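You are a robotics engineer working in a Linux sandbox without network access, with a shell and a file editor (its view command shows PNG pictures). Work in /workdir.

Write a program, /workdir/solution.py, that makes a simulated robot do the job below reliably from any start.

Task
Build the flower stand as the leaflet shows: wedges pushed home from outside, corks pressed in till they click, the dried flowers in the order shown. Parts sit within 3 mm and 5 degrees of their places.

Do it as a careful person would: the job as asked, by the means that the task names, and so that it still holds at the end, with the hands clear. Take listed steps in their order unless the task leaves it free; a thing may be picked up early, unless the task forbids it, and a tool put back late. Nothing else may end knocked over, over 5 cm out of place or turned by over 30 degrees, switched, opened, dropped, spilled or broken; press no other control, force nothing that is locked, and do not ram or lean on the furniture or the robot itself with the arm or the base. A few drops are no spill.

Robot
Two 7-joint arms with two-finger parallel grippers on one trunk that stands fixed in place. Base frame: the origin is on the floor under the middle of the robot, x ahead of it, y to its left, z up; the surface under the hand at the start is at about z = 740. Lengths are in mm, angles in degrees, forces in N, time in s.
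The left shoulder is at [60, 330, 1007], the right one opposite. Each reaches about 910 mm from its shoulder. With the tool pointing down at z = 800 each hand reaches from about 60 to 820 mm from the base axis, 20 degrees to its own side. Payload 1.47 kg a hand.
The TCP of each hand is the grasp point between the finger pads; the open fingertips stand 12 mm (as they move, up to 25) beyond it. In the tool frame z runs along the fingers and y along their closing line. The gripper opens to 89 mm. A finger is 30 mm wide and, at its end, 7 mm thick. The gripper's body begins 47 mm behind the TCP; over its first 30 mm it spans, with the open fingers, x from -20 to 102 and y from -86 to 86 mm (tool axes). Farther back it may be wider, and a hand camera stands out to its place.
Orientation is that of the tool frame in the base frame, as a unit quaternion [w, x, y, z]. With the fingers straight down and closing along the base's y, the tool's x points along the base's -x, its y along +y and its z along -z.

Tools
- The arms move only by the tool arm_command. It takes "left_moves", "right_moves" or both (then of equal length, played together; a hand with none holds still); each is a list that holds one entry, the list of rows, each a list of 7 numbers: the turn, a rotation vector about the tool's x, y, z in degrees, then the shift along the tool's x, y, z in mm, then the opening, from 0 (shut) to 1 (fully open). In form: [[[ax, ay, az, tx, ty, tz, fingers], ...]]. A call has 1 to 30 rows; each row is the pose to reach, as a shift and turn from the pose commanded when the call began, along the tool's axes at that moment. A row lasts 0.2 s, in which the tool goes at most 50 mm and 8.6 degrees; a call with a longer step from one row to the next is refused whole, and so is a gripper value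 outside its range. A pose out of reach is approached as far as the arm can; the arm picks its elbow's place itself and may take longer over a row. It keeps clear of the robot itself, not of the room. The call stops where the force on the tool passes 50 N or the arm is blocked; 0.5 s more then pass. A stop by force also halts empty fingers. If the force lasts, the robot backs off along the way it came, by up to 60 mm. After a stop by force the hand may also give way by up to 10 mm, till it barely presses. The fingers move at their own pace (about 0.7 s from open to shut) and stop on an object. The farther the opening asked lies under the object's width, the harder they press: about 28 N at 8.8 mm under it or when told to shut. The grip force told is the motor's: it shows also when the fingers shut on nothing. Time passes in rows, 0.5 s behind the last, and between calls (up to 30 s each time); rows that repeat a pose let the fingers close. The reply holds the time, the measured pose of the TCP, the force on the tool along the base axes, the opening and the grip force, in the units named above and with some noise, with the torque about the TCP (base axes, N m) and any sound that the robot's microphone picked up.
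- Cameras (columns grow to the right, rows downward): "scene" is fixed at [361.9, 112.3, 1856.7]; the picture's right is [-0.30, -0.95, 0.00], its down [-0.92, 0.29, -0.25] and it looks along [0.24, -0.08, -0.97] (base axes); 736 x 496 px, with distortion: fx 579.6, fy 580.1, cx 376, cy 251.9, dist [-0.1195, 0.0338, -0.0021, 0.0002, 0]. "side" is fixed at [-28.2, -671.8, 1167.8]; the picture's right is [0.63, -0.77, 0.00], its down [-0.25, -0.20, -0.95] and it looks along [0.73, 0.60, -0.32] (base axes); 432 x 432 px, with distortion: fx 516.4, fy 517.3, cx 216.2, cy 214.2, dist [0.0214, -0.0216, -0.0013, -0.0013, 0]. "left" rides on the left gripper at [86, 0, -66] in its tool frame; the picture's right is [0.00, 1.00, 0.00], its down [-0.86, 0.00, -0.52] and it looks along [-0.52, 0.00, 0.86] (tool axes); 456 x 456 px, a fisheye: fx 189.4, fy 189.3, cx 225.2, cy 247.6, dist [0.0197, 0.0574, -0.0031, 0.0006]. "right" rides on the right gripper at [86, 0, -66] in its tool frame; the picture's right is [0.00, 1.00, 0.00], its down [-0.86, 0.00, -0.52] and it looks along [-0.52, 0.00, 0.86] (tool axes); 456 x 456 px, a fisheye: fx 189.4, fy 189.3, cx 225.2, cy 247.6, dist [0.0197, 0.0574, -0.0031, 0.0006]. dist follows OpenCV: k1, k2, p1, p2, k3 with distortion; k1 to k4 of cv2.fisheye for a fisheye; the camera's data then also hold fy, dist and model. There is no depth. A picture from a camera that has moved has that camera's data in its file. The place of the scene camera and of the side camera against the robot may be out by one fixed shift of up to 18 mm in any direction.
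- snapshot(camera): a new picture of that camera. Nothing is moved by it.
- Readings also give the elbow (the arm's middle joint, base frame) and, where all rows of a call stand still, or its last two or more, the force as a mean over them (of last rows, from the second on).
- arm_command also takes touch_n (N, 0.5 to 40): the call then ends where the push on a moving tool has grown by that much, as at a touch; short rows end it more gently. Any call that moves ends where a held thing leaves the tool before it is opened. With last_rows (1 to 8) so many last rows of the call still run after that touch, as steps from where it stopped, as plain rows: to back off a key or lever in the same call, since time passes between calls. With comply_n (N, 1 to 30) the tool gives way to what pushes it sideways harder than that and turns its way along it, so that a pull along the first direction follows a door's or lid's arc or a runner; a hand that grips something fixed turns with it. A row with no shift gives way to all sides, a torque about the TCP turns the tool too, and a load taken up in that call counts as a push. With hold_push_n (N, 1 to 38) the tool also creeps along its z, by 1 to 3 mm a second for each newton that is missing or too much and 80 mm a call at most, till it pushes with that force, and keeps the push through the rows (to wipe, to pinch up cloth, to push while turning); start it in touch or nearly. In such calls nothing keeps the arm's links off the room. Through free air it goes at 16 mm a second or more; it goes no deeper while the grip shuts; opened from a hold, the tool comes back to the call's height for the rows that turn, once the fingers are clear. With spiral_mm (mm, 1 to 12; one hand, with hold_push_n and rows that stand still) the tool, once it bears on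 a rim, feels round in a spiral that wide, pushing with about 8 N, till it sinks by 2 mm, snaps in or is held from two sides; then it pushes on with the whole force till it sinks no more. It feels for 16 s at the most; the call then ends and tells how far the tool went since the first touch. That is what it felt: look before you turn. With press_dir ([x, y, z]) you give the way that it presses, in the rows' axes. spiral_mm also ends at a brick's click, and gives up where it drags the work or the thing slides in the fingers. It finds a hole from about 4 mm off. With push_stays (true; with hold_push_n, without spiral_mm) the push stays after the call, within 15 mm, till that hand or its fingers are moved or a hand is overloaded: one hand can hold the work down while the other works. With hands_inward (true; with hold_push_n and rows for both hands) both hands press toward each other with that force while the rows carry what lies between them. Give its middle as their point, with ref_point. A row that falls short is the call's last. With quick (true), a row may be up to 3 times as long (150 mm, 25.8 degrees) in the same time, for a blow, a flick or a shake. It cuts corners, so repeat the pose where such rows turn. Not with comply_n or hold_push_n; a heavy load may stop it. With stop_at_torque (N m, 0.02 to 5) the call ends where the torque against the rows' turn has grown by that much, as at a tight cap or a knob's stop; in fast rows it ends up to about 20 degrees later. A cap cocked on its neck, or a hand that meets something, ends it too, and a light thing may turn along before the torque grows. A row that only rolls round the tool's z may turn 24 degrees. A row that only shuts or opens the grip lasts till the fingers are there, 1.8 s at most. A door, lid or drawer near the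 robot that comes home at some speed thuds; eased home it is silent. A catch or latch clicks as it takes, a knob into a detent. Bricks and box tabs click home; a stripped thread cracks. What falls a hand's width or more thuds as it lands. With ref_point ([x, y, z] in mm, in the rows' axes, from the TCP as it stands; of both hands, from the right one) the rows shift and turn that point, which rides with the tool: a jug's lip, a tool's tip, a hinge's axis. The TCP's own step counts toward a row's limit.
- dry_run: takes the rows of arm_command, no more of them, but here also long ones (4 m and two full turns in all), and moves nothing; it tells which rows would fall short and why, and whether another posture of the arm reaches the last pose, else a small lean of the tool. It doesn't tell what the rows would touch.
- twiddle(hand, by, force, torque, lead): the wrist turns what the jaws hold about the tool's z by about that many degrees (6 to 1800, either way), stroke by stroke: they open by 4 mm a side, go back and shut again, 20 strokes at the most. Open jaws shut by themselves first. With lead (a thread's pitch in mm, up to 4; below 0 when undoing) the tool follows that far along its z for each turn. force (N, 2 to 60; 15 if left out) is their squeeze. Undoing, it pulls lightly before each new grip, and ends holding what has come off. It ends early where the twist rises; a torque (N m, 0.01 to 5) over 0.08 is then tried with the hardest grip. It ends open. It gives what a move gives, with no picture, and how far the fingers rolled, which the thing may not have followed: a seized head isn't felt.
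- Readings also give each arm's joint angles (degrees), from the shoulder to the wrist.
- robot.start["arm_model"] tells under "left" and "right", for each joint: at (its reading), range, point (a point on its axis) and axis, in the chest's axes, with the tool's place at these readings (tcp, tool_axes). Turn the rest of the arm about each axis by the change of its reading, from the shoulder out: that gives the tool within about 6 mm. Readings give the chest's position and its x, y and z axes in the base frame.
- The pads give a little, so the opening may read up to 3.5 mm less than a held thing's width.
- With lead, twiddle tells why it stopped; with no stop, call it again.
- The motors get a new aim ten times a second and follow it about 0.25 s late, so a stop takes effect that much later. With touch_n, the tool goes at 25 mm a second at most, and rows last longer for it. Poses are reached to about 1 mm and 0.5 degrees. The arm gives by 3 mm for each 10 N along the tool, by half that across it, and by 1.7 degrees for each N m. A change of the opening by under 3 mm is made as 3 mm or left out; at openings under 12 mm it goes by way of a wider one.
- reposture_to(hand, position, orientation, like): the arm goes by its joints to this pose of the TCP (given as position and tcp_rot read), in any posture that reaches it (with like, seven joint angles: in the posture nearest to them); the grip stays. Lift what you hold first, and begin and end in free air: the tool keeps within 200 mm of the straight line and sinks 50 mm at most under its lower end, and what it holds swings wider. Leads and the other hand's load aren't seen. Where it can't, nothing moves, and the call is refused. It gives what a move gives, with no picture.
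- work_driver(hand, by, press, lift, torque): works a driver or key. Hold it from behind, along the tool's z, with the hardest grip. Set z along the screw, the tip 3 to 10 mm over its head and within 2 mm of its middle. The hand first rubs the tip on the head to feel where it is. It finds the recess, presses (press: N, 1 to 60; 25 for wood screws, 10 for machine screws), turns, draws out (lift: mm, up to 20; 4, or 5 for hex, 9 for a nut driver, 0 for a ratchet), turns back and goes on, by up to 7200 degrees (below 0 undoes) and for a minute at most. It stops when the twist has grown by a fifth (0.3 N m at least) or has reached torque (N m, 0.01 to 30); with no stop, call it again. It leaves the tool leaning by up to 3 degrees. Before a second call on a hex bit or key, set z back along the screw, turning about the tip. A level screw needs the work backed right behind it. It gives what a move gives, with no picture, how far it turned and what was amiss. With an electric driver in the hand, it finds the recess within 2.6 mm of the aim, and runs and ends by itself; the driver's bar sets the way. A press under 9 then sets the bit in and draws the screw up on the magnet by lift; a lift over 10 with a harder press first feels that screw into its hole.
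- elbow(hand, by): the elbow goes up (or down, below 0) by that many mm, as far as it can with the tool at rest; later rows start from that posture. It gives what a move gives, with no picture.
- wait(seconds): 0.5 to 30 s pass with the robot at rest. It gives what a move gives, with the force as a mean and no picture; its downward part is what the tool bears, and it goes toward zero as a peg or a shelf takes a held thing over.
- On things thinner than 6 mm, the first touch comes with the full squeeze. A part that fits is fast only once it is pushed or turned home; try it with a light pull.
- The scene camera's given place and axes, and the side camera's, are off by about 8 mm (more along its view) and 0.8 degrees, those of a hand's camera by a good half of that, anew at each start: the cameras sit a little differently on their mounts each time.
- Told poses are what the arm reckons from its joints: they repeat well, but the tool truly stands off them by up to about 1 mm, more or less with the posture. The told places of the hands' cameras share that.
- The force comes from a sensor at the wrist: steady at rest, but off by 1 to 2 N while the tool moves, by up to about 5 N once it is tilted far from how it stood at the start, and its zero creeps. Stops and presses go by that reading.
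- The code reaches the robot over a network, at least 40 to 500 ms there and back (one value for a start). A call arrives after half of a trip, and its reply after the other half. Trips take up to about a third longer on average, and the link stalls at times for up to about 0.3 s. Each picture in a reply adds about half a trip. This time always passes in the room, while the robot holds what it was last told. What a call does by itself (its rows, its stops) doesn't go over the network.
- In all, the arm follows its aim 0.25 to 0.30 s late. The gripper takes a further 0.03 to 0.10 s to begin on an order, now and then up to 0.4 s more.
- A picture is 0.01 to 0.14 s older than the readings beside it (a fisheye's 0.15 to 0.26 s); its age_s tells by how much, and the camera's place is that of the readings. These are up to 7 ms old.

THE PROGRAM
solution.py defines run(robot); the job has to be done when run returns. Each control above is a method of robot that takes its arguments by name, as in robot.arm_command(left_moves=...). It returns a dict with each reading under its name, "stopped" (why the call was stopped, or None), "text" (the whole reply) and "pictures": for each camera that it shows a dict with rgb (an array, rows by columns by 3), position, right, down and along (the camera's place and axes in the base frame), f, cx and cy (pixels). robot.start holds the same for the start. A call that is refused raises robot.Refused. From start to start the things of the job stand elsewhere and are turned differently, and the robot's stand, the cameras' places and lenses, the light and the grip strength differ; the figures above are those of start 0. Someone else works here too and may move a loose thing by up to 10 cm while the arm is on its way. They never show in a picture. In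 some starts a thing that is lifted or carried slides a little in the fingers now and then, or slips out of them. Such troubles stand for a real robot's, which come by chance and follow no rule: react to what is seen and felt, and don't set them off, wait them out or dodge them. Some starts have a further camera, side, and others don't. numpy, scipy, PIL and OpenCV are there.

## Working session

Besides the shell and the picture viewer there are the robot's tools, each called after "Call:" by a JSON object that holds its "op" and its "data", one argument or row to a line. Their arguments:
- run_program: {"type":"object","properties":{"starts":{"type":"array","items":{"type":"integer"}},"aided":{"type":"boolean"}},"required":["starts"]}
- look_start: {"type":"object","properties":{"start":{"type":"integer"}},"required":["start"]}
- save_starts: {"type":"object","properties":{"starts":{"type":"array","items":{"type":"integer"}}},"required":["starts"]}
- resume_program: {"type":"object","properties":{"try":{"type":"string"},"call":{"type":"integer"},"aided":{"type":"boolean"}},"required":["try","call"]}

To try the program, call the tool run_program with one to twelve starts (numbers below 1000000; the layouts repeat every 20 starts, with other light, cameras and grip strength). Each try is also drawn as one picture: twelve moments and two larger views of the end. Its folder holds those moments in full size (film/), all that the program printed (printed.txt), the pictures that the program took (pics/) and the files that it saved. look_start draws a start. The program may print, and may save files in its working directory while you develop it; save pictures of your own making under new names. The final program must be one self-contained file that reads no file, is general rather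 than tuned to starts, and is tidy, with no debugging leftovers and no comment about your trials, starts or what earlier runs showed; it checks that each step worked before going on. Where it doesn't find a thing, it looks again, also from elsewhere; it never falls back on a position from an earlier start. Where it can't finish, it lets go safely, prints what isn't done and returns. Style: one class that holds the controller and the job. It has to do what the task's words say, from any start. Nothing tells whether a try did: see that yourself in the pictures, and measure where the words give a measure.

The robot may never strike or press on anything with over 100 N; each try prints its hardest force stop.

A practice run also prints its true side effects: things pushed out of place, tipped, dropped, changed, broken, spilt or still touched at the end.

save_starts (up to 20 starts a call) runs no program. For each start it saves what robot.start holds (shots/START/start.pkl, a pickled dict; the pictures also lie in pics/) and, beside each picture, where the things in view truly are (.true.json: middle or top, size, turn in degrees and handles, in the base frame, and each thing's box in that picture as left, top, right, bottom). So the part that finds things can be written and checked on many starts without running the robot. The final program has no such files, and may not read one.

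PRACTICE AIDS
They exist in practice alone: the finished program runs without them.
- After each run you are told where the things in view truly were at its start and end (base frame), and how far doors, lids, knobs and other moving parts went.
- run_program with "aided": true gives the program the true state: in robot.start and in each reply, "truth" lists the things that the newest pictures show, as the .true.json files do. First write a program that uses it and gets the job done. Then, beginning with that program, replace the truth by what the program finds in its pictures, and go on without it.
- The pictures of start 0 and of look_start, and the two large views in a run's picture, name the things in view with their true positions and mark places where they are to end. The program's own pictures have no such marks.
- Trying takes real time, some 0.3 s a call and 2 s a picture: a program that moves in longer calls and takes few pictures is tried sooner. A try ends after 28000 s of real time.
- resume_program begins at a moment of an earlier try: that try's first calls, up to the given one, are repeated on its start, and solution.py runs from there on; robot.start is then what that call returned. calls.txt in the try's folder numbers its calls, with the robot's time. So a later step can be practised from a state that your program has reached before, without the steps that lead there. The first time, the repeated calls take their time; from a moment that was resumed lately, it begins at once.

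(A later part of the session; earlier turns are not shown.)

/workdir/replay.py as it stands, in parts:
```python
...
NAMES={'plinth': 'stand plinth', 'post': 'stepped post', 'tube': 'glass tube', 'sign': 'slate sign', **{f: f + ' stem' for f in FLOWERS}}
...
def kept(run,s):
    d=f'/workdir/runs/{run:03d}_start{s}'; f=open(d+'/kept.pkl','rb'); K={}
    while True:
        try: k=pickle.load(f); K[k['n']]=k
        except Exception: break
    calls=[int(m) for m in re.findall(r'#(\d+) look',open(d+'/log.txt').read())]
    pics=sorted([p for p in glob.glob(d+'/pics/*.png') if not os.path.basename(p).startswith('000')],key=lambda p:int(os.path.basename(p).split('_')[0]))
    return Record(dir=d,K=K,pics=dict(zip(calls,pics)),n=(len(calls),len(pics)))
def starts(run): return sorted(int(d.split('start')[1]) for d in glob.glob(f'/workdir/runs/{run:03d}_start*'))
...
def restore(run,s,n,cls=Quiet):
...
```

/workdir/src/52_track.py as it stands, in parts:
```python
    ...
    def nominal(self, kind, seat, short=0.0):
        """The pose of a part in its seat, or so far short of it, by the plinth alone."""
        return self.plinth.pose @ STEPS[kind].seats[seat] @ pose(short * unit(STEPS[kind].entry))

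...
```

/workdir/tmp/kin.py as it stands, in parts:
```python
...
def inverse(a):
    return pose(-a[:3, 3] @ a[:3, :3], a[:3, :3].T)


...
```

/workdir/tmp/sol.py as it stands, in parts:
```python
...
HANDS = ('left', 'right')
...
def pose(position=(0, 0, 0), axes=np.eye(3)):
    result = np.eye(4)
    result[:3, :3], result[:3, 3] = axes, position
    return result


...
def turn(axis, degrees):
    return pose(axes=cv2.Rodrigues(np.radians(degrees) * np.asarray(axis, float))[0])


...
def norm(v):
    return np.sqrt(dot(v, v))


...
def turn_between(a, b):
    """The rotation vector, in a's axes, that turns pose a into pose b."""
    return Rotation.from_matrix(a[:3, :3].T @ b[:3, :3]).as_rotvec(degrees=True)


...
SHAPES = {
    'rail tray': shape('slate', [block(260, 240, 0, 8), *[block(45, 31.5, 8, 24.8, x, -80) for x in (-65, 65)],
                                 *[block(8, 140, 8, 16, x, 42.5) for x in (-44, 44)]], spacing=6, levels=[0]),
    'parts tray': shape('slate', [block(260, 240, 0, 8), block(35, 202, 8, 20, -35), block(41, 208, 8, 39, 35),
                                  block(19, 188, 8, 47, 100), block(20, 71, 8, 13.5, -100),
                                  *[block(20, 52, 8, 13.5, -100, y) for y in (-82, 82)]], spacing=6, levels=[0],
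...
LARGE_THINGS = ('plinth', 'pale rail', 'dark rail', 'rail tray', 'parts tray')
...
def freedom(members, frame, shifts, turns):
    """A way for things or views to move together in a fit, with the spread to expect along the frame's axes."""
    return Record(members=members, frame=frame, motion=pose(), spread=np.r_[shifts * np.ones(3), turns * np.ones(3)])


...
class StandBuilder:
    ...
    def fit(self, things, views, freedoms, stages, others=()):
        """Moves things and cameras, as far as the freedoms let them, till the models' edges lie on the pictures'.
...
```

```bash
cd /workdir; cat lg.py | head -40; W=170 ./lg.py 10 54 100 330 | head -120
```

```text
#!/usr/bin/env python3
"""lg.py run start t0 t1 [nocalls]"""
import sys,re,glob
run,s,t0,t1=sys.argv[1:5]; q='q' in sys.argv[5:]; J='j' in sys.argv[5:]
f=glob.glob(f'/workdir/runs/{int(run):03d}_*{s}/log.txt') if run!='m' else [f'/workdir/tmp/mock{s}/log.txt']
f=[x for x in f if re.search(r'(start|mock)%s/'%s,x)][0]
last=None;keep=''
for l in open(f):
    try: t=float(l.split()[0])
    except Exception: print(l.rstrip()); continue
    if not float(t0)<=t<=float(t1): continue
    l=re.sub(r'\s+',' ',l.strip()); l=l.replace('[ ','[').replace(' ]',']')
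    b=l.split(' ',1)[1]
    if b.startswith('keep'): keep='k'+b.split()[1]+' '; continue
    if b.startswith('laid out') and 'fill -' in b: continue
    if b.startswith('#'):
        if q: continue
        if ' look ' in b: b=b.replace(' look ','L')[:-3 if 'left' in b else -4]; print(b,end=' '); continue
        b=re.sub(r'stopped in row (\d+) \(\w+ hand\): the force on the tool changed.*',r'TOUCH\1',b)
        if not J: b=re.sub(r' J \[[^\]]*\]','',b)
        m=re.search(r' F \[([^\]]*)\]',b)
        if m and max(abs(float(x)) for x in m.group(1).split(','))<1.5: b=b.replace(m.group(0),'')
        m=re.search(r' T \[([^\]]*)\]',b)
        if m and 'T' not in sys.argv[5:]: b=b.replace(m.group(0),'')
        b=b.replace('touch_n=','t').replace('rows','r').replace('lean ','l')
    else:
        b=re.sub(r' \w+ 0\.00/0\b','',b)
        b=keep+b; keep=''
    print(('%.0f '%t if t!=last else ' ')+b[:int(__import__('os').environ.get('W',230))]); last=t
105 #48 l r4 hold_push_n=7 spiral_mm=3 [601.9 198.6 850.] l1 w 20.1 stopped in row 4 (left hand): it sank and bears again, or is held from two sides; the commanded pose is no
106 #49 l r1 [601.8 198.8 853.] l1 w 20.1
 lowered post left 5.3 [0. 0. 0.]
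108 #50 l r7 [601.6 198. 913.4] l1 w 33.9
#51Ll  k6 sight 0.68 0.65 moved 2.9 plin 0.82/165 post 0.45/115
 sight plinth (613.3 93.4 751.0) y87 t0L ERR[1.3 2.4 -0.0 y-0 t0] | post (600.5 198.1 800.1) y87 t1L ERR[1.5 2.1 0.1 y-0 t1]
 check post 0.45/0.77
 drag right [613. 93.] 87 [528. 93.] -58
115 #52 l r24 [259.5 460. 1079.8] l0 w 33.9
121 #53 r r24 [599. 176.3 909.9] l15 w 32.1
#54Lr  k7 sight 0.73 0.70 moved 2.8 plin 0.86/124 post 0.57/117
 sight plinth (610.9 91.9 751.4) y87 t0L ERR[-1.1 0.9 0.4 y-0 t0] | post (598.5 196.9 800.5) y87 t0L ERR[-0.5 0.9 0.5 y-0 t0]
125 #55 r r13 t3 [598.1 190.3 852.3] l15 w 32.1
126 #56 r r1 [598.6 189.9 853.4] l15 w 20.1
130 #57 r r19 [463. 28.5 852.4] l15 w 20.4
136 #58 r r18 [594.2 19.8 853.] l15 w 20.4
138 #59 r r7 [586.3 32.3 911.2] l15 w 31.5
#60Lr  k8 sight 0.49 0.73 moved 5.5 plin 0.86/128 post 0.60/115
 sight plinth (533.3 94.5 751.5) y-62 t0L ERR[1.3 1.5 0.5 y-1 t0] | post (598.6 11.3 800.5) y-62 t0L ERR[0.6 1.3 0.5 y-2 t0]
 check post 0.60/0.79
 PLAN post left seat 0 cost 5.2 grasp 34 [696. 193. 748.]
141 #61 r r1 [586.3 33.3 911.2] l15 w 31.5
143 #62 r repost [573.3 -215.4 1027.] l20 w 31.5
144 #63 r repost [435.5 -404.7 1089.2] l16 w 31.5
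146 #64 r repost [259.2 -459.4 1080.3] l0 w 31.5
152 #65 l r24 [674.7 121.7 824.8] l30 w 30.0
#66Ll  k9 confirm post edges 0.77 fill 0.84 moved 2.0
 confirm post (694.8 191.5 748.1) y119 t90L ERR[3.8 1.5 0.1 y0 t-0]
156 #67 l r13 t3 [681.4 148.7 771.4] l30 w 30.3 TOUCH13
157 #68 l r1 [681.4 148.5 771.7] l30 w 20.4
159 #69 l r5 [682. 148.6 816.6] l30 w 20.4
160 #70 l r3 [681.7 148.4 866.9] l30 w 20.4
162 #71 l repost [522. 147.9 889.9] l24 w 20.1
165 #72 l repost [488.1 215.4 946.7] l60 w 20.1
166 #73 l r4 [489.6 215.9 871.6] l60 w 20.1
#74Ll  k10 slid 0.36 0.55 [0.5 -0.6 -3.4] [-0. 1.6 0.]
 sight 0.63 0.60 moved 5.0 plin 0.75/158 post 0.36/76
 sight plinth (537.8 95.9 750.2) y-61 t0L ERR[5.8 2.9 -0.8 y-0 t0] | post (501.8 195.6 826.6) y119 t0L ERR[3.8 2.6 2.6 y1 t-1]
168 #75 l r3 [490.9 215.8 863.7] l60 F [-0.5, -1.2, 2.6] w 20.1
169 #76 l r5 t5 [490.8 216. 863.7] l60 F [-1.0, -0.7, 1.7] w 20.1 TOUCH2
170 #77 l r5 t7 [491.4 216.1 863.4] l60 w 20.1 TOUCH2
 lowered post left 22.4 [0. 0. 0.]
171 #78 l r1 [490.4 216.3 870.1] l60 w 20.1
#79Ll  k11 slid 0.40 0.59 [0.2 -0.3 -3.4] [0.1 1.3 0.]
 sight 0.62 0.59 SLID moved 0.2 plin 0.75/150 post 0.59/78
 sight plinth (537.6 95.9 750.2) y-61 t0L ERR[5.6 2.9 -0.8 y-0 t0] | post (502.0 196.8 821.6) y119 t1L ERR[3.0 3.8 -1.4 y1 t0]
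173 #80 l r1 [491.7 214.2 875.3] l59 w 20.1
#81Ll  k12 slid 0.61 0.63 [0.1 -0.4 -0.1] [0.1 0.4 0.]
 sight 0.73 0.70 moved 0.3 plin 0.76/162 post 0.61/78
 sight plinth (537.7 95.7 750.4) y-61 t0L ERR[5.7 2.7 -0.6 y-0 t0] | post (503.5 195.1 826.7) y119 t1L ERR[3.5 3.1 -0.3 y1 t-0]
175 #82 l r3 [492.4 214. 866.5] l58 w 20.1
177 #83 l r5 t5 [492.1 214.3 848.1] l59 w 20.1 TOUCH5
 lowered post left 3.1 [0. 0. 0.]
179 #84 l r7 [466.6 259.5 879.5] l59 w 29.7
#85Ll  k13 sight 0.69 0.66 moved 0.5 plin 0.74/143 post 0.58/84
 sight plinth (537.5 95.2 750.3) y-61 t0L ERR[5.5 3.2 -0.7 y-0 t0] | post (603.1 12.6 799.5) y-61 t0L ERR[5.1 2.6 -0.5 y-1 t0]
 check post 0.58/0.83
 drag right [538. 95.] -61 [516. 61.] -61
181 #86 l r1 [466.7 259.4 879.5] l59 w 29.7
183 #87 l repost [402.8 320.1 992.7] l40 w 29.7
184 #88 l repost [260. 460.1 1080.8] l0 w 29.7
190 #89 r r18 [581.5 -132.1 1058.4] l0 w 27.6
195 #90 r r17 [502.6 195.9 909.5] l0 w 27.6
#91Lr  k14 sight 0.48 0.65 moved 6.2 plin 0.79/181 post 0.44/119 post 0.66/86
 sight plinth (532.2 92.2 751.2) y-62 t0L ERR[0.2 0.2 0.2 y-1 t0] | post (597.8 9.2 800.2) y-61 t0L ERR[-0.2 -0.8 0.2 y-1 t0]
 SETBACK the stand has moved
 drag right [532. 92.] -62 [523. 63.] -56
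197 #92 r r1 [502.7 195.9 909.8] l0 w 27.6
198 #93 r repost [498.4 191.6 911.4] l0 w 27.6
#94Lr  k15 sight 0.71 0.69 moved 0.5 plin 0.83/162 post 0.51/104 post 0.65/82
 sight plinth (531.7 92.3 751.3) y-62 t0L ERR[-0.3 0.3 0.3 y-1 t0] | post (597.3 9.3 800.3) y-62 t0L ERR[-0.7 -0.7 0.3 y-2 t0]
202 #95 r r14 t3 [498.1 193.2 851.2] l0 w 27.6
203 #96 r r1 [498.1 193.3 851.1] l0 w 15.9
208 #97 r r19 [480.1 159.5 851.3] l0 w 15.9
210 #98 r r7 [480. 159.4 911.8] l0 w 28.5
#99Lr  k16 sight 0.70 0.68 moved 3.1 plin 0.78/161 post 0.55/106 post 0.66/82
 sight plinth (525.4 63.6 751.2) y-55 t0L ERR[-0.6 -0.4 0.2 y-0 t0] | post (599.6 -11.7 800.2) y-55 t0L ERR[-0.4 -0.7 0.2 y-0 t0]
 check post 0.55/0.73
 PLAN dark rail left seat 0 cost 3.1 grasp 4 [594. 472. 761.]
215 #100 l r14 [572.5 474.5 836.4] l15 w 59.7
#101Ll  k17 confirm dark rail edges 0.79 fill 0.49 moved 1.7
 confirm dark rail (592.2 472.2 761.1) y173 t0L ERR[1.2 2.2 0.1 y0 t0]
218 #102 l r13 t3 [586.8 472.8 778.2] l15 w 59.7
220 #103 l r1 [586.8 473. 778.5] l15 w 48.0
222 #104 l r5 [586.5 472.7 823.8] l15 w 48.0
226 #105 r r16 [544.2 -167.9 1046.5] l1 w 28.5
230 #106 r r16 [260.8 -460.5 1080.2] l0 w 28.5
235 #107 l r19 [537.3 78.4 884.8] l15 w 48.0
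#108Ll  k18 sight skipped 43
236 #109 l r3 [537.5 78.1 880.2] l15 w 48.0
237 #110 l r2 t4 [537.1 78.5 871.9] l15 F [0.5, -0.6, 2.6] w 48.0
 lowered dark rail left inf [0. 0. 0.]
238 #111 l r1 [536.5 77.8 884.5] l15 w 48.0
#112Ll  k19 sight skipped 42
240 #113 l r1 [537.8 78.3 882.1] l14 F [-0.5, -1.0, 2.9] w 48.0
241 #114 l r3 t4 [538.3 77.9 878.4] l15 w 48.0 TOUCH3
 lowered dark rail left inf [0. 0. 0.]
242 #115 l r1 [536.7 78.3 886.2] l15 w 48.0
#116Ll  k20 sight skipped 43
244 #117 l r3 [537.1 79.5 880.2] l15 w 48.0
245 #118 l r2 t4 [537.7 78.8 878.7] l15 w 48.0 TOUCH2
 lowered dark rail left inf [-0.4 0.5 0.]
246 #119 l r1 [537.5 78.8 887.] l15 w 48.0
#120Ll  k21 sight skipped 43
248 #121 l r3 [537.7 78.2 879.1] l15 w 48.0
249 #122 l r2 t4 [537.9 78.1 871.9] l16 F [0.4, 0.0, 2.6] w 48.0
 lowered dark rail left inf [0.4 -0.5 0.]
250 #123 l r1 [536.3 77.9 884.8] l15 w 48.0
#124Ll  k22 sight skipped 41
251 #125 l r3 [537.6 77.6 879.8] l15 w 48.0
253 #126 l r2 t4 [537.2 77.8 872.] l15 F [-0.3, -0.3, 1.6] w 48.0
 lowered dark rail left inf [-0.5 -0.4 0.]
254 #127 l r1 [535.7 78.2 885.1] l15 w 48.0
#128Ll  k23 sight skipped 41
256 #129 l r3 [538.5 78.1 882.] l15 F [-0.9, -1.1, 2.7] w 48.0
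257 #130 l r3 t4 [538.7 78.1 878.3] l16 w 48.0 TOUCH3
 lowered dark rail left inf [0.5 0.4 0.]
258 #131 l r1 [538. 78.3 886.5] l15 w 48.0
#132Ll  k24 sight skipped 43
260 #133 l r3 [536.4 79.9 879.7] l15 w 48.0Exception ignored on flushing sys.stdout:
BrokenPipeError: [Errno 32] Broken pipe
```

```bash
cd /workdir; cat tmp/v.py; ./py tmp/v.py 10 54 18 19 && echo ok
```

```text
"""v.py run start keep [r] : shows the views of a kept moment with the model"""
from replay import *
run,s=int(sys.argv[1]),int(sys.argv[2]); ims=[]
for a in sys.argv[3:]:
    if a=='plain': continue
    b,views,k=restore(run,s,int(a))
    for v in views: ims.append(label(show(b,v,plain='plain' in sys.argv),'%d k%s %s'%(s,a,k['tag'])))
save(ims[:9],3)
ok
```

```bash
cd /workdir; W=150 ./lg.py 10 52 380 520 2>/dev/null| head -70; for s in 41 43 45 46 47 49 52 53 54 55 58 71; do echo $s $(grep -c 'sight skipped' runs/010_start$s/log.txt); done
```

```text
381 #145 l r5 [604.4 287.2 823.4] l15 w 48.0
387 #146 r r24 [260.8 -459.8 1080.8] l0 w 32.4
392 #147 l r23 [483.5 -85.6 885.2] l15 w 48.0
#148Ll  k24 sight skipped 43
394 #149 l r3 [485.5 -86.3 879.9] l15 w 48.0
395 #150 l r2 t4 [484.4 -86.6 869.4] l15 w 48.0
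399 #151 l r14 t5 [486.3 -86.6 809.9] l16 F [0.3, 0.2, 1.6] w 48.0 TOUCH14
400 #152 l r2 t7 [485.4 -86.6 810.] l15 w 48.0 TOUCH2
 lowered dark rail left 8.8 [0. 0. 0.]
402 #153 l r7 [485.7 -87.2 886.2] l15 w 48.0
#154Ll  k25 sight skipped 51
404 #155 l r3 [484.4 -86. 878.8] l15 w 48.0
405 #156 l r2 t4 [486.2 -86.2 870.2] l15 w 48.0
407 #157 l r14 t5 [485.8 -86.8 847.7] l15 w 48.0 TOUCH7
410 #158 l r10 t7 [485.8 -86.1 810.] l15 w 48.0 TOUCH10
 lowered dark rail left 8.8 [0. 0. 0.]
412 #159 l r7 [485.4 -86.7 886.6] l15 w 48.0
#160Ll  k26 sight skipped 51
414 #161 l r3 [485. -85.5 878.9] l15 w 48.0
415 #162 l r2 t4 [485.2 -85.6 870.] l15 w 48.0
418 #163 l r14 t5 [485.2 -85.8 810.2] l15 w 48.0 TOUCH14
420 #164 l r2 t7 [485.1 -85.6 810.2] l15 F [0.0, 0.5, 1.5] w 48.0 TOUCH2
 lowered dark rail left 9.0 [0. 0.6 0.]
422 #165 l r7 [484.6 -86. 886.3] l15 w 48.0
#166Ll  k27 sight skipped 51
424 #167 l r3 [485. -86.7 878.5] l15 w 48.0
425 #168 l r2 t4 [485.5 -86.8 870.5] l15 w 48.0
428 #169 l r14 t5 [485.2 -87.6 810.1] l15 F [0.3, 0.3, 1.5] w 48.0 TOUCH14
430 #170 l r2 t7 [484.9 -87.4 810.] l15 w 48.0 TOUCH2
 lowered dark rail left 8.8 [-0. -0.6 0.]
432 #171 l r7 [484.6 -87.6 886.8] l15 w 48.0
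#172Ll  k28 sight skipped 50
434 #173 l r3 [485. -86.2 879.1] l15 w 48.0
435 #174 l r2 t4 [484.6 -85.9 869.5] l15 w 48.0
438 #175 l r14 t5 [484.6 -86.5 810.2] l15 w 48.0 TOUCH14
440 #176 l r2 t7 [484.8 -86.4 810.2] l15 w 48.0 TOUCH2
 lowered dark rail left 9.0 [-0.6 0. 0.]
442 #177 l r7 [484.4 -86.6 886.4] l15 w 48.0
#178Ll  k29 sight skipped 51
443 #179 l r3 [485.4 -86.9 880.3] l16 F [-0.6, -0.1, 3.0] w 48.0
445 #180 l r3 t4 [486.1 -85.6 870.4] l15 F [-1.0, 0.0, 2.8] w 48.0
446 #181 l r14 t5 [486.8 -85.6 867.6] l15 w 48.0 TOUCH3
450 #182 l r14 t7 [484.8 -85.8 809.9] l14 F [0.3, -0.4, 1.9] w 48.0 TOUCH14
 lowered dark rail left 8.8 [0.6 -0. 0.]
452 #183 l r7 [485. -84.9 886.2] l15 w 48.0
#184Ll  k30 sight skipped 51
453 #185 l r3 [485.3 -85.5 881.7] l15 F [-0.4, 0.0, 4.7] w 48.0
455 #186 l r3 t4 [485.1 -86.4 881.5] l15 w 48.0 TOUCH2
 lowered dark rail left inf [0. 1.3 0.]
456 #187 l r1 [485. -85.8 885.9] l15 w 48.0
#188Ll  k31 sight skipped 51
457 #189 l r3 [485.8 -87.2 880.] l15 w 48.0
459 #190 l r2 t4 [483.9 -87.3 869.3] l15 w 48.0
462 #191 l r14 t5 [486.1 -87.8 809.6] l15 w 48.0 TOUCH14
464 #192 l r2 t7 [486.5 -88.1 809.6] l15 w 48.0 TOUCH2
 lowered dark rail left 8.5 [-0. -1.3 0.]
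466 #193 l r7 [485.8 -88.4 886.7] l15 w 48.0
 SETBACK the dark rail does not go in
 PLAN dark rail left seat 0 cost 42.1 grasp 28 [486. -94. 870.]
472 #194 l r1 [485.7 -87.8 910.9] l15 w 48.0
476 #195 l repost [484.8 -97.4 910.7] l15 w 48.0
477 #196 l r1 [484.6 -97.8 886.1] l15 w 48.0
#197Ll  k32 sight skipped 53
479 #198 l r3 [485.1 -98.1 881.3] l15 F [0.1, -0.2, 3.1] w 48.0
480 #199 l r3 t4 [484.7 -98.2 871.] l15 F [0.8, -0.7, 3.9] w 48.0
482 #200 l r14 t5 [484.9 -98.7 869.] l15 w 48.0 TOUCH3
485 #201 l r14 t7 [485. -97.2 809.1] l14 F [0.1, 0.6, 1.6] w 48.0 TOUCH14
 lowered dark rail left 7.9 [0. 0. 0.]
487 #202 l r7 [484.5 -98. 886.7] l15 w 48.0
#203Ll  k33 sight skipped 52
41 18
43 6
45 4
46 13
47 12
49 6
52 89
53 6
54 80
55 2
58 0
71 2
```

View /workdir/tmp/o.png

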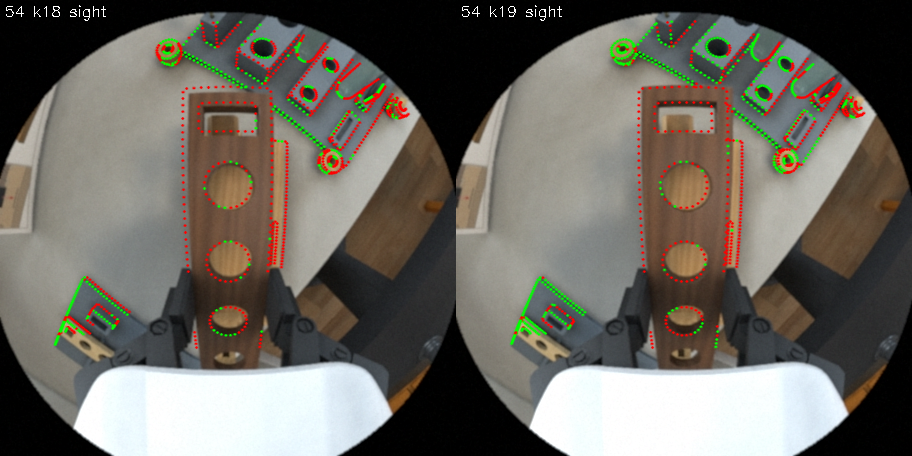

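```bash
cd /workdir; cat src/40_see.py
```

```text
    # ------------------------------------------------------------ cameras

    def take_view(self, hand, picture):
        """A hand camera's picture, with the camera's pose as the calibrated mount gives it."""
        left, _, right = np.linalg.svd(np.c_[picture['right'], picture['down'], picture['along']])
        self.mounts.setdefault(hand, inverse(self.tool(hand)) @ pose(picture['position'], left @ right))
        rgb = cv2.GaussianBlur(picture['rgb'].astype(np.float32), (0, 0), 0.6)
        gripper = Record(pose=self.tool(hand), shape=gripper_shape(round(self.width(hand))))
        view = Record(hand=hand, pose=gripper.pose @ self.mounts[hand], lens=picture, rgb=rgb, gripper=gripper,
                      shades=cv2.transform(rgb, SHADES) / np.percentile(rgb[60:280, 80:-80], 80), colours={})
        if hand not in self.rays:
            self.rays[hand] = self.pixel_rays(view)
        return view

    def pixel_rays(self, view):
        """The rays of every second pixel in the camera's axes; they are zero outside the picture's circle."""
        lens, (rows, columns) = view.lens, view.rgb.shape[:2]
        pixels = np.stack(np.meshgrid(np.arange(0.5, columns, 2), np.arange(0.5, rows, 2)), -1)
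        flat = (pixels - (lens['cx'], lens['cy'])) / (lens['f'], lens['fy'])
        angles = np.linspace(0, 1.5, 300)
        angle = np.interp(norm(flat), angles * np.polyval([*lens['dist'][::-1], 1], angles ** 2), angles)[..., None]
        rays = np.concatenate([unit(flat) * np.sin(angle), np.cos(angle)], -1)
        return (rays * self.in_picture(view, pixels)[..., None]).astype(np.float32)

    @staticmethod
    def project(view, points):
        lens, camera = view.lens, view.pose.astype(points.dtype)
        local = (points - camera[:3, 3]) @ camera[:3, :3]
        off_axis = np.sqrt(local[..., 0] ** 2 + local[..., 1] ** 2) + 1e-6
        angle = np.minimum(np.arctan2(off_axis, local[..., 2]), 1.5)
        (k1, k2, k3, k4), square = map(float, lens['dist']), angle * angle
        scale = angle * (1 + square * (k1 + square * (k2 + square * (k3 + square * k4)))) / off_axis
        return np.stack([lens['f'] * scale * local[..., 0] + lens['cx'],
                         lens['fy'] * scale * local[..., 1] + lens['cy']], -1).astype(np.float32)

    @staticmethod
    def in_picture(view, pixels):
        size = np.array(view.rgb.shape[1::-1])
        return ((norm(pixels - (view.lens['cx'], view.lens['cy'])) < 0.5 * size[0])
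                & (pixels > 5).all(-1) & (pixels < size - 6).all(-1))

    @staticmethod
    def depth(eye, rays, things, margin):
        """How far each ray from the eye goes before it meets one of the things."""
        result = np.full(len(rays), np.inf)
        for thing in things:
            toward = carry(thing.pose, thing.shape.middle) - eye
            along = rays @ toward
            gap = toward @ toward - (thing.shape.radius + 4) ** 2
            near = gap < np.maximum(along, 0) ** 2
            if near.any():
                result[near] = np.minimum(result[near], first_hit(
                    thing.shape.solids, carry(inverse(thing.pose), eye), rays[near] @ thing.pose[:3, :3], margin))
        return result

    def find_edge(self, views):
        """Measures how far ahead the table begins: there the views show a step in shade all along."""
        ahead = np.arange(300.0, 560)
        ground = np.stack(np.meshgrid(ahead, np.arange(-500.0, 500, 10), TABLE), -1)[:, :, 0]
        steps = counts = 0
        for view in views:
            pixels = self.project(view, ground)
            seen = self.in_picture(view, pixels) & (pixels[..., 1] < 290) & (norm(ground - view.pose[:3, 3]) < 450)
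            shades, seen = cv2.remap(view.shades, pixels, None, cv2.INTER_LINEAR), seen[:, 8:] & seen[:, :-8]
            steps += (np.minimum(norm(shades[:, 8:] - shades[:, :-8]), 0.15) * seen).sum(0)
            counts += seen.sum(0)
        self.edge = ahead[4 + np.argmax(np.convolve(steps / (counts + 20), np.hanning(15), 'same'))]

    def balance_white(self, hand, views):
        """Takes the commonest bright colour that the camera saw on the table for neutral."""
        ground = np.meshgrid(self.edge + np.arange(30, 430, 8), np.arange(-600.0, 600, 8), TABLE)
        ground = np.stack(ground, -1).reshape(-1, 3)
        colours = []
        for view in views:
            pixels = self.project(view, ground)
            column, row = pixels[self.in_picture(view, pixels) & (pixels[:, 1] < 290)].astype(int).T
            colours.append(view.rgb[row, column] + 1)
        colours = np.concatenate(colours)
        colours = colours[(colours[:, 1] > np.percentile(colours[:, 1], 40)) & (colours.max(1) < 250)]
        tints = np.log(colours) @ TINTS[:2].T
        alike = np.ones(len(tints), bool)
        for _ in range(4):
            alike = (np.abs(tints - np.median(tints[alike], 0)) < (0.1, 0.03)).all(1)
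        self.whites[hand] = np.median(colours[alike], 0).astype(np.float32)

    def colour_map(self, view, colour):
        """How much each pixel speaks for (1) or against (-1) that colour."""
        if not view.colours:
            smooth = cv2.GaussianBlur(view.rgb, (0, 0), 0.7) / self.whites[view.hand]
            red, green, blue = cv2.split(np.log(smooth + 0.03))
            unclipped = np.maximum(red, green + np.minimum(green - blue, 0.2))
            view.tints = cv2.transform(cv2.merge([np.where(view.rgb[..., 0] > 248, unclipped, red), green, blue]), TINTS)
        if colour not in view.colours:
            bounds = cv2.split(cv2.transform(view.tints, np.array(COLOURS[colour])))
            votes = np.clip(np.minimum.reduce(bounds), -1, 1)
            view.colours[colour] = (votes + cv2.erode(votes, None)) / 2 if colour == 'oak' else votes
        return view.colours[colour]

    # ------------------------------------------------------------ fitting models to pictures

    def visible_edges(self, view, thing, others):
        """The edge samples of the thing that the view should show, and how far each can be trusted."""
        model, eye = thing.shape.edges, view.pose[:3, 3]
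        rays = model.points - carry(inverse(thing.pose), eye)
        distance = norm(rays)
        rays = rays / distance[:, None]
        facing = -dot(model.normals, rays[:, None])
        wide = model.widths * facing * (view.lens['f'] / distance)[:, None]
        outline = (facing[:, 0] > 0) != (facing[:, 1] > 0)
        crease = ~model.smooth & (facing > 0).all(1)
        chosen = np.flatnonzero((outline | crease) & (np.abs(dot(rays, model.tangents)) < 0.95))
        chosen = chosen[self.in_picture(view, self.project(view, carry(thing.pose, model.points[chosen])))]
        world = rays[chosen] @ thing.pose[:3, :3].T
        free = np.minimum(self.depth(eye, world, [thing, *others], -0.7), self.depth(eye, world, [view.gripper], 2.0))
        chosen = chosen[free > distance[chosen]]
        narrow = ~model.smooth & (np.where(outline, wide.max(1), wide.min(1)) < 3.5)
        trust = np.where(narrow, np.where(outline, 0.4, 0.15), 1.0)
        return Record(view=view, thing=thing, chosen=chosen, outline=outline[chosen], trust=trust[chosen])

    def measure_edges(self, edges, reach, by_colour):
        """Finds how many pixels each edge sample lies from the edge in the picture, and how clear that is."""
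        view, model, place = edges.view, edges.thing.shape.edges, edges.thing.pose
        points, tangents = carry(place, model.points[edges.chosen]), model.tangents[edges.chosen] @ place[:3, :3].T
        rays = points - view.pose[:3, 3]
        across = unit(np.cross(rays, tangents))
        across *= np.sign(dot(across, model.normals[edges.chosen].sum(1) @ place[:3, :3].T))[:, None]
        pixel = norm(rays)[:, None] / view.lens['f']
        at = self.project(view, points)
        step = self.project(view, points + pixel * across) - at
        aside = 1.3 * unit(self.project(view, points + pixel * tangents) - at)
        offsets = np.arange(-reach - 1.5, reach + 1.6, 0.5, dtype=np.float32)
        line = at[:, None] + offsets[:, None] * step[:, None]
        picture = self.colour_map(view, edges.thing.shape.colour) if by_colour else view.shades
        strips = [cv2.remap(picture, line + side * aside[:, None], None, cv2.INTER_LINEAR) for side in (-1, 0, 1)]
        profile = sum(strips) / 3
        if by_colour:
            slope = np.maximum(profile[:, :-4] - profile[:, 4:], 0) * edges.outline[:, None] * 0.3
        else:
            slope = norm(profile[:, 4:] - profile[:, :-4])
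        peaks = (slope[:, 1:-1] >= slope[:, :-2]) & (slope[:, 1:-1] > slope[:, 2:])
        best = 1 + np.argmax(peaks * np.sqrt(slope[:, 1:-1]) * np.exp(-(offsets[3:-3] / reach) ** 2), 1)
        rows = np.arange(len(best))
        before, top, after = (slope[rows, best + k] for k in (-1, 0, 1))
        edges.offset = offsets[best + 2] + 0.25 * np.clip((after - before) / (2 * top - before - after + 1e-6), -1, 1)
        slant = 0 if by_colour else norm((strips[2] - strips[0])[rows, best + 2])
        edges.clear = peaks[rows, best - 1] * top ** 2 / (top ** 2 + 2 * slant ** 2 + 0.05 ** 2)
        edges.points, edges.across = points, across / pixel

    def fit(self, things, views, freedoms, stages, others=()):
        """Moves things and cameras, as far as the freedoms let them, till the models' edges lie on the pictures'.

        Returns the edge samples as last measured.
        """
        spread = np.concatenate([freedom.spread for freedom in freedoms])
        total, samples = np.zeros(len(spread)), []
        for number, (reach, by_colour) in enumerate(stages):
            if number % 2 == 0:
                samples = [self.visible_edges(view, thing, [other for other in (*things, *others) if other is not thing])
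                           for view in views for thing in things]
                samples = [edges for edges in samples if len(edges.chosen)]
            if not samples:
                break
            for edges in samples:
                self.measure_edges(edges, reach, by_colour)
            slopes = np.concatenate([np.concatenate([self.edge_slopes(edges, freedom) for freedom in freedoms], 1)
                                     for edges in samples])
            offsets = np.concatenate([edges.offset for edges in samples])
            weights = np.concatenate([edges.clear * edges.trust for edges in samples])
            change = np.zeros(len(spread))
            for scale in (reach, reach / 2, reach / 3, reach / 3):
                weighted = slopes.T * (weights / (1 + ((offsets - slopes @ change) / scale) ** 2) ** 2)
                change = np.linalg.solve(weighted @ slopes + np.diag(spread ** -2.0),
                                         weighted @ offsets - total / spread ** 2)
            total += change
            for edges, moves in zip(samples, np.split(slopes @ change, np.cumsum([len(e.chosen) for e in samples]))):
                edges.offset -= moves
            for freedom, twist in zip(freedoms, change.reshape(-1, 6)):
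                motion = pose(twist[:3]) @ turn(twist[3:], 1)
                freedom.motion = freedom.motion @ motion
                for member in freedom.members:
                    frame = member.pose if freedom.frame is None else freedom.frame
                    member.pose = frame @ motion @ inverse(frame) @ member.pose
                if freedom.frame is not None:
                    freedom.frame = moved(freedom.frame, freedom.frame[:3, :3] @ twist[:3])
        return samples

    @staticmethod
    def agreement(samples, things):
        """The share of the things' edges that the pictures bear out."""
        samples = [edges for edges in samples if among(edges.thing, things)]
        borne = sum(edges.trust @ (edges.clear * np.exp(-edges.offset ** 2)) for edges in samples)
        return borne / (sum(edges.trust.sum() for edges in samples) + 5)

    @staticmethod
    def edge_slopes(edges, freedom):
        """How many pixels the edge samples move for each mm and degree of a freedom."""
        for member, sign in ((edges.thing, 1), (edges.view, -1)):
            if among(member, freedom.members):
                frame = member.pose if freedom.frame is None else freedom.frame
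                across = sign * edges.across @ frame[:3, :3]
                return np.c_[across, np.radians(np.cross(carry(inverse(frame), edges.points), across))]
        return np.zeros((len(edges.chosen), 6))

    def fill(self, thing, views):
        """By what share more of the thing's area in view shows its colour than not."""
        points, normals = carry(thing.pose, thing.shape.faces.points), thing.shape.faces.normals @ thing.pose[:3, :3].T
        gain = total = 0
        for view in views:
            eye, pixels = view.pose[:3, 3], self.project(view, points)
            rays = unit(points - eye)
            free = self.depth(eye, rays, [*self.known(thing), view.gripper], 0.5) > norm(points - eye) - 2
            areas = np.maximum(-dot(normals, rays), 0) * free * self.in_picture(view, pixels)
            areas *= np.minimum(1, 250 / norm(points - eye)) ** 6
            gain += areas @ cv2.remap(self.colour_map(view, thing.shape.colour), pixels[None], None, cv2.INTER_LINEAR)[0]
            total += areas.sum()
        return gain / (total + norm(normals).sum() / 27)
```

```bash
cd /workdir; cat replay.py; cat src/80_dbg.py; cat tmp/tr.py
```

```text
"""rebuilds the builder's state at a kept moment of a real run"""
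import sys,os,pickle,glob,re,types,json,copy,functools
os.environ['OMP_NUM_THREADS']=os.environ['OPENBLAS_NUM_THREADS']='1'
sys.path.insert(0,'/workdir')
import numpy as np,cv2,build
cv2.setNumThreads(1)
np.set_printoptions(suppress=True,linewidth=200,precision=2)
S=types.ModuleType('S'); src=build.build(); open('/workdir/tmp/sol.py','w').write(src); exec(compile(src,'/workdir/tmp/sol.py','exec'),S.__dict__)
globals().update({k:v for k,v in vars(S).items() if not k.startswith('_')})
from cam import tile,grid
from dev import overlay
NAMES={'plinth': 'stand plinth', 'post': 'stepped post', 'tube': 'glass tube', 'sign': 'slate sign', **{f: f + ' stem' for f in FLOWERS}}
@functools.lru_cache(None)
def kept(run,s):
    d=f'/workdir/runs/{run:03d}_start{s}'; f=open(d+'/kept.pkl','rb'); K={}
    while True:
        try: k=pickle.load(f); K[k['n']]=k
        except Exception: break
    calls=[int(m) for m in re.findall(r'#(\d+) look',open(d+'/log.txt').read())]
    pics=sorted([p for p in glob.glob(d+'/pics/*.png') if not os.path.basename(p).startswith('000')],key=lambda p:int(os.path.basename(p).split('_')[0]))
    return Record(dir=d,K=K,pics=dict(zip(calls,pics)),n=(len(calls),len(pics)))
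def starts(run): return sorted(int(d.split('start')[1]) for d in glob.glob(f'/workdir/runs/{run:03d}_start*'))
@functools.lru_cache(None)
def start0(l): return pickle.load(open(f'/workdir/shots/{l}/start.pkl','rb'))
class Quiet(StandBuilder):
    verbose=False
    def log(s,*a):
        s.lines.append(' '.join(map(str,a)))
        if s.verbose: print(*a)
    def keep(s,tag,views,**k): s.truth=[t for v in views for t in v.truth]
def restore(run,s,n,cls=Quiet):
    R=kept(run,s); k=R.K[n]; b=cls(Record(start=start0(s%20))); b.lines=[]
    b.mounts,b.whites=dict(k['mounts']),dict(k['whites']); b.breadth=list(k.get('breadth') or [y for t in k['things'] if t['pose'] is not None for y in carry(t['pose'],SHAPES[t['kind']].corners)[:,1]]); views=[]; b.edge=k.get('edge') or (452. if s%20 in (2,10,17) else 400.)
    for v in k['views']:
        p=R.pics[v['call']] if v['call'] else f"{R.dir}/pics/000_{v['hand']}.png"; h=v['hand']
        b.state={h+'_position':v['tool'][:3,3],h+'_tcp_rot':np.roll(Rotation.from_matrix(v['tool'][:3,:3]).as_quat(),1),h+'_grip_width':v['width']}
        w=b.take_view(h,dict(v['lens'],rgb=cv2.imread(p)[...,::-1].copy())); w.truth=v['truth']; w.call=v['call']; views.append(w)
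    b.state=k['state']; b.openings=dict(k['openings'])
    for t,o in zip(b.things,k['things']): vars(t).update(copy.deepcopy(o))
    if k['load']:
        l=k['load']; b.load=Record(**{'handicap':0,**l,'thing':b.things[l['thing']],'grasp':Record(**l['grasp'])})
    b.truth=[t for v in views for t in v.truth]
    return b,views,k
def centre(t): c=t.shape.corners; return carry(t.pose,(c.min(0)+c.max(0))/2)
def true_of(b,t):
    T=[x for x in b.truth if x['name']==NAMES.get(t.kind,t.kind)]
    return min(T,key=lambda x:norm(centre(t)-x['centre'])) if T else None
def show(b,v,things=None,at=None,r=110,size=456,plain=False):
    things=b.known() if things is None else things
    E=[] if plain else [b.visible_edges(v,t,b.known(t)) for t in things]; E=[e for e in E if len(e.chosen)]
    for e in E: b.measure_edges(e,1.5,e.thing.kind=='tube')
    return overlay(b,v,E,size/456,None if at is None else (b.project(v,np.asarray(at,float)),r),size)
def save(ims,cols=3,name='o'):
    h=max(i.shape[0] for i in ims); w=max(i.shape[1] for i in ims); rows=(len(ims)+cols-1)//cols; o=np.zeros((rows*h,min(cols,len(ims))*w,3),np.uint8)
    for k,i in enumerate(ims): o[k//cols*h:k//cols*h+i.shape[0],k%cols*w:k%cols*w+i.shape[1]]=i
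    cv2.imwrite(f'/workdir/tmp/{name}.png',o)
def label(im,t): cv2.putText(im,str(t),(4,16),0,.5,(0,0,0),3); cv2.putText(im,str(t),(4,16),0,.5,(255,255,255),1); return im
def logstate(run,s,t):
    """joints and widths of both hands as last logged before time t"""
    out={}
    for l in open(f'/workdir/runs/{run:03d}_start{s}/log.txt'):
        m=re.match(r'\s*([\d.]+)\s+#(\d+) ([lr]) (\w+).*?J \[([^\]]*)\].* w ([\d.]+)',l)
        if m and float(m[1])<=t: out[HANDS[m[3]=='r']]=(np.array(m[5].split(),float),float(m[6]))
    return out
def put(b,h,q,w):
    T=b.tool_poses(h,q[None])[0]; b.state=dict(b.state,**{h+'_position':T[:3,3],h+'_tcp_rot':np.roll(Rotation.from_matrix(T[:3,:3]).as_quat(),1),h+'_grip_width':w,h+'_joint angles':q})

    def log(self, *words):
        if not hasattr(self, 'file'):
            self.file = open('log.txt', 'w')
        print('%6.1f' % self.state['time'], *words, file=self.file, flush=True)

    def after_call(self, control, arguments):
        s = self.state
        self.calls = getattr(self, 'calls', 0) + 1
        hand = arguments.get('hand') or [k for k in arguments if k.endswith('_moves')][0][:-6]
        rows = arguments.get(hand + '_moves', [[]])[0]
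        extra = {k: v for k, v in arguments.items() if k in ('touch_n', 'hold_push_n', 'spiral_mm')}
        tool = self.tool(hand)
        self.log('   #%d' % self.calls, hand[0], 'rows%d' % len(rows) if rows else 'repost', *['%s=%s' % kv for kv in extra.items()], np.round(tool[:3, 3], 1), 'lean %.0f' % np.degrees(np.arccos(np.clip(-tool[2, 2], -1, 1))), 'J', np.round(self.joints(hand)).astype(int), 'F', s[hand + '_wrist_force'], 'T', s.get(hand + '_wrist_torque'), 'w', self.width(hand), (s['stopped'] or '')[:110], s.get('heard') or '')

    def look(self, hand):
        reply = self.robot.snapshot(camera=hand)
        self.calls = getattr(self, 'calls', 0) + 1
        view = self.take_view(hand, reply['pictures'][hand])
        view.call, view.width = self.calls, self.width(hand)
        tr = reply.get('truth') or []
        tr = tr['things'] if isinstance(tr, dict) and 'things' in tr else tr
        if isinstance(tr, dict):
            tr = [t for v in tr.values() for t in (v['things'] if isinstance(v, dict) else v)]
        view.truth = tr
        self.log('   #%d' % self.calls, 'look', hand)
        return view

    def keep(self, tag, views, **more):
        import pickle
        if not hasattr(self, 'kept'):
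            self.kept, self.count = open('kept.pkl', 'wb'), 0
        self.count += 1
        self.truth = [t for view in views for t in getattr(view, 'truth', [])]
        strip = lambda t: {k: v for k, v in vars(t).items() if k != 'shape'}
        index = lambda thing: [thing is t for t in self.things].index(True)
        if 'thing' in more:
            more['thing'] = index(more['thing'])
        pickle.dump(dict(tag=tag, n=self.count, more=more, things=[strip(t) for t in self.things], edge=self.edge, breadth=self.breadth, mounts=self.mounts, whites=self.whites,
                         state={k: v for k, v in self.state.items() if k not in ('pictures', 'truth')}, openings=self.openings,
                         load=self.load and dict(thing=index(self.load.thing), hand=self.load.hand, taken=self.load.taken, grasp=vars(self.load.grasp), handicap=self.load.handicap, missed=self.load.missed),
                         views=[dict(hand=v.hand, call=getattr(v, 'call', 0), tool=v.gripper.pose, width=getattr(v, 'width', 89), truth=getattr(v, 'truth', []),
                                     lens={k: x for k, x in v.lens.items() if k != 'rgb'}) for v in views]), self.kept)
        self.kept.flush()
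        self.log('  keep', self.count, tag)

    def report(self, tag, things):
        names = {'plinth': 'stand plinth', 'post': 'stepped post', 'tube': 'glass tube', 'sign': 'slate sign', **{f: f + ' stem' for f in FLOWERS}}
        words = []
        for thing in things:
            if thing.pose is None:
                words.append(thing.kind + ' LOST')
                continue
            corners = thing.shape.corners
            centre, tilt = carry(thing.pose, (corners.min(0) + corners.max(0)) / 2), np.degrees(np.arccos(np.clip(thing.pose[2, 2], -1, 1)))
            word = '%s (%.1f %.1f %.1f) y%.0f t%.0f%s' % (thing.kind, *centre, heading(thing.pose[:, 0]), tilt, 'L' if thing.level else '')
            true = [t for t in self.truth if t['name'] == names.get(thing.kind, thing.kind)]
            if true:
                t = min(true, key=lambda t: norm(centre - t['centre']))
                n = 360 / len(thing.shape.symmetries)
                word += ' ERR[%.1f %.1f %.1f y%.0f t%.0f]' % (*(centre - t['centre']), (heading(thing.pose[:, 0]) - t['yaw'] + n / 2) % n - n / 2 if n > 20 and tilt < 45 else 0, tilt - t['tilt'])
            words.append(word)
        self.log(' ', tag, ' | '.join(words))
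"""tr.py run start name k0 k1: truth of things with that name over kept moments"""
from replay import *
run,s,name,k0,k1=int(sys.argv[1]),int(sys.argv[2]),sys.argv[3],int(sys.argv[4]),int(sys.argv[5])
for n,k in kept(run,s).K.items():
    if k0<=n<=k1:
        T={}
        for v in k['views']:
            for t in v['truth']:
                if name in t['name']: T[tuple(t['centre'])]='%s y%d t%d'%(t['centre'],t['yaw'],t['tilt'])
        print(n,k['tag'],'%.0f'%k['state']['time'],' | '.join(T.values()))
```

```bash
cd /workdir; ./py tmp/tr.py 10 54 'dark rail' 17 26; ./py tmp/tr.py 10 52 'dark rail' 22 27;  ./py tmp/tr.py 10 52 'plinth' 22 35; cat > tmp/mnt.py <<'E'
"""true mount error: fit the mount on all views of a start with true level poses"""
from replay import *
def tpose(t,kind):
    c=SHAPES[kind].corners; return pose(t['centre'])@turn(Z,t['yaw'])@pose(-(c.min(0)+c.max(0))/2)
run=int(sys.argv[1])
for s in starts(run):
    R=kept(run,s); k=R.K[1]; k2=R.K[2]
    b,views,k=restore(run,s,1); nominal=dict(b.mounts)
    b.mounts=dict(k2['mounts']); b.whites=dict(k2['whites'])
    for v in views: v.pose=v.gripper.pose@b.mounts[v.hand]
    T={t['name']:t for v in views for t in v.truth}
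    th=[]
    for t,o in zip(b.things,k2['things']):
        if t.kind in LARGE_THINGS and o['pose'] is not None:
            t.pose=o['pose']; tr=T[NAMES.get(t.kind,t.kind)]
            c=min((tpose(tr,t.kind)@turn(Z,a) for a in (0,90,180,270)),key=lambda p:norm(turn_between(p,t.pose)))
            t.pose=c; th.append(t)
    m=[freedom([v for v in views if v.hand==h],None,6,0.7) for h in HANDS]
    sh=[freedom([v],None,0.3,0.08) for v in views]
    b.fit(th,views,m+sh,[(r,False) for r in (5,4,3,2,2,1.5)])
    print(s,*['%s corr t%s r%s | cal t%s'%(h[0],f.motion[:3,3].round(1),turn_between(pose(),f.motion).round(2),(inverse(nominal[h])@b.mounts[h])[:3,3].round(1)) for h,f in zip(HANDS,m)])
E
./py tmp/mnt.py 10
```

```text
17 confirm 215 [591.0, 470.0, 761.0] y-7 t0
18 sight 235 [537.0, 73.0, 865.0] y-55 t1
19 sight 238 [536.0, 73.0, 865.0] y-56 t3
20 sight 242 [536.0, 73.0, 867.0] y-55 t0
21 sight 246 [537.0, 74.0, 867.0] y-56 t0
22 sight 250 [537.0, 73.0, 866.0] y-56 t3
23 sight 254 [536.0, 73.0, 866.0] y-55 t3
24 sight 258 [538.0, 74.0, 867.0] y-56 t0
25 sight 262 [535.0, 75.0, 868.0] y-56 t0
26 sight 279 [537.0, 74.0, 868.0] y-56 t0
22 sight 369 [611.0, 287.0, 761.0] y3 t0
23 confirm 374 [611.0, 287.0, 761.0] y3 t0
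24 sight 392 [483.0, -92.0, 868.0] y-91 t0
25 sight 402 [485.0, -93.0, 863.0] y-91 t1
26 sight 412 [485.0, -92.0, 863.0] y-91 t1
27 sight 422 [484.0, -92.0, 863.0] y-91 t0
22 sight 369 [467.0, -92.0, 751.0] y-91 t0
23 confirm 374 [467.0, -92.0, 751.0] y-91 t0
24 sight 392 [467.0, -92.0, 751.0] y-91 t0
25 sight 402 [467.0, -92.0, 751.0] y-91 t0
26 sight 412 [467.0, -92.0, 751.0] y-91 t0
27 sight 422 [467.0, -92.0, 751.0] y-91 t0
28 sight 432 [467.0, -92.0, 751.0] y-91 t0
29 sight 442 [467.0, -92.0, 751.0] y-91 t0
30 sight 452 [467.0, -92.0, 751.0] y-91 t0
31 sight 456 [467.0, -92.0, 751.0] y-91 t0
32 sight 477 [467.0, -93.0, 751.0] y-91 t0
33 sight 487 [467.0, -92.0, 751.0] y-91 t0
34 sight 494 [467.0, -91.0, 751.0] y-91 t0
35 sight 501 [467.0, -89.0, 751.0] y-91 t0Traceback (most recent call last):
  File "/workdir/tmp/mnt.py", line 15, in <module>
    t.pose=o['pose']; tr=T[NAMES.get(t.kind,t.kind)]
                         ~^^^^^^^^^^^^^^^^^^^^^^^^^^
KeyError: 'rail tray'
```

```bash
cd /workdir; sed -i "s/if t.kind in LARGE_THINGS and o\['pose'\] is not None:/if t.kind in ('plinth','pale rail','dark rail') and o['pose'] is not None and NAMES.get(t.kind,t.kind) in T:/" tmp/mnt.py; ./py tmp/mnt.py 10; ./py - <<'E'
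from replay import *
k=kept(10,54).K[1]
print({t['name'] for v in k['views'] for t in v['truth']})
print(k['views'][3]['truth'][0])
E
```

```text
41 l corr t[-0.6  0.3  1. ] r[ 0.05  0.1  -0.16] | cal t[ 3.7 -1.4 -5.3] r corr t[-0.2 -0.6 -0.2] r[-0.02  0.01 -0.05] | cal t[ 3.1  4.8 -2.4]
43 l corr t[0.4 0.6 0.7] r[ 0.11 -0.06  0.  ] | cal t[-1.9  3.5 -5.4] r corr t[0.6 0.6 1.3] r[ 0.18 -0.07  0.06] | cal t[ 2.2 -4.6  5.5]
45 l corr t[0.  0.6 0.9] r[ 0.08 -0.   -0.  ] | cal t[ 1.1  0.6 -9.2] r corr t[-0.1 -0.3  0.3] r[-0.04 -0.01 -0.07] | cal t[-0.1  3.1  0.2]
46 l corr t[0.1 0.2 0.5] r[ 0.02 -0.02 -0.  ] | cal t[-0.5 -2.   4.3] r corr t[0.2 0.1 0.4] r[ 0.04 -0.01 -0.04] | cal t[ 1.3 -0.9  0.5]
47 l corr t[ 0.6  0.2 -0. ] r[ 0.01 -0.1   0.13] | cal t[-5.9 -1.9 -4.1] r corr t[-0.5 -0.8  0.4] r[-0.05  0.01 -0.05] | cal t[ 4.4  0.4 -4.8]
49 l corr t[0.5 1.1 1. ] r[ 0.16 -0.07 -0.  ] | cal t[-0.2 -0.9 -2.3] r corr t[-0.6 -0.5  0.5] r[-0.04  0.08 -0.05] | cal t[-0.4  2.2 -0.8]
52 l corr t[0.6 0.4 0.3] r[ 0.08 -0.08 -0.05] | cal t[-1.3 -2.5  2.3] r corr t[0.5 0.2 0.7] r[ 0.04 -0.11  0.15] | cal t[-0.7  5.6  2.3]
53 l corr t[ 0.1 -0.2  0.3] r[-0.01 -0.    0.02] | cal t[-2.8  5.4 -3.2] r corr t[-0.2  0.1 -0.1] r[ 0.02 -0.    0.07] | cal t[ 0.3  2.7 -8.5]
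54 l corr t[-1.3  0.6  0.8] r[0.05 0.18 0.03] | cal t[-1.9  0.1 -4.1] r corr t[-1.8 -0.8  2. ] r[-0.03  0.19 -0.2 ] | cal t[-1.7  4.8 -2.9]
55 l corr t[ 0.3 -0.2  0.1] r[-0.03 -0.02 -0.05] | cal t[2.5 1.6 1. ] r corr t[-1.6  1.2  0.8] r[ 0.15  0.11 -0.03] | cal t[ 4.1 -3.7 11.3]
58 l corr t[ -2.    8.8 -10.7] r[0.15 0.29 0.4 ] | cal t[ 4.2 -1.5 11.1] r corr t[2.  0.6 0.6] r[ 0.16 -0.37  0.63] | cal t[1.3 1.7 4.5]
71 l corr t[ 0.3  0.4 -0.1] r[ 0.05 -0.05  0.02] | cal t[-2.8  0.9  4.7] r corr t[ 0.2 -0.7  0.9] r[-0.03 -0.03  0.03] | cal t[ 3.4  4.8 -3. ]
{'lavender stem', 'dark rail', 'stand plinth', 'billy button stem', 'stepped post', 'pale rail', 'glass tube', 'bunny tail stem', 'wedge', 'slate sign', 'globe amaranth stem'}
{'name': 'stand plinth', 'centre': [612.0, 89.0, 751.0], 'size': [244.0, 100.0, 22.0], 'yaw': 87.0, 'tilt': 0, 'foot_top_z': [740.0, 762.0]}
```

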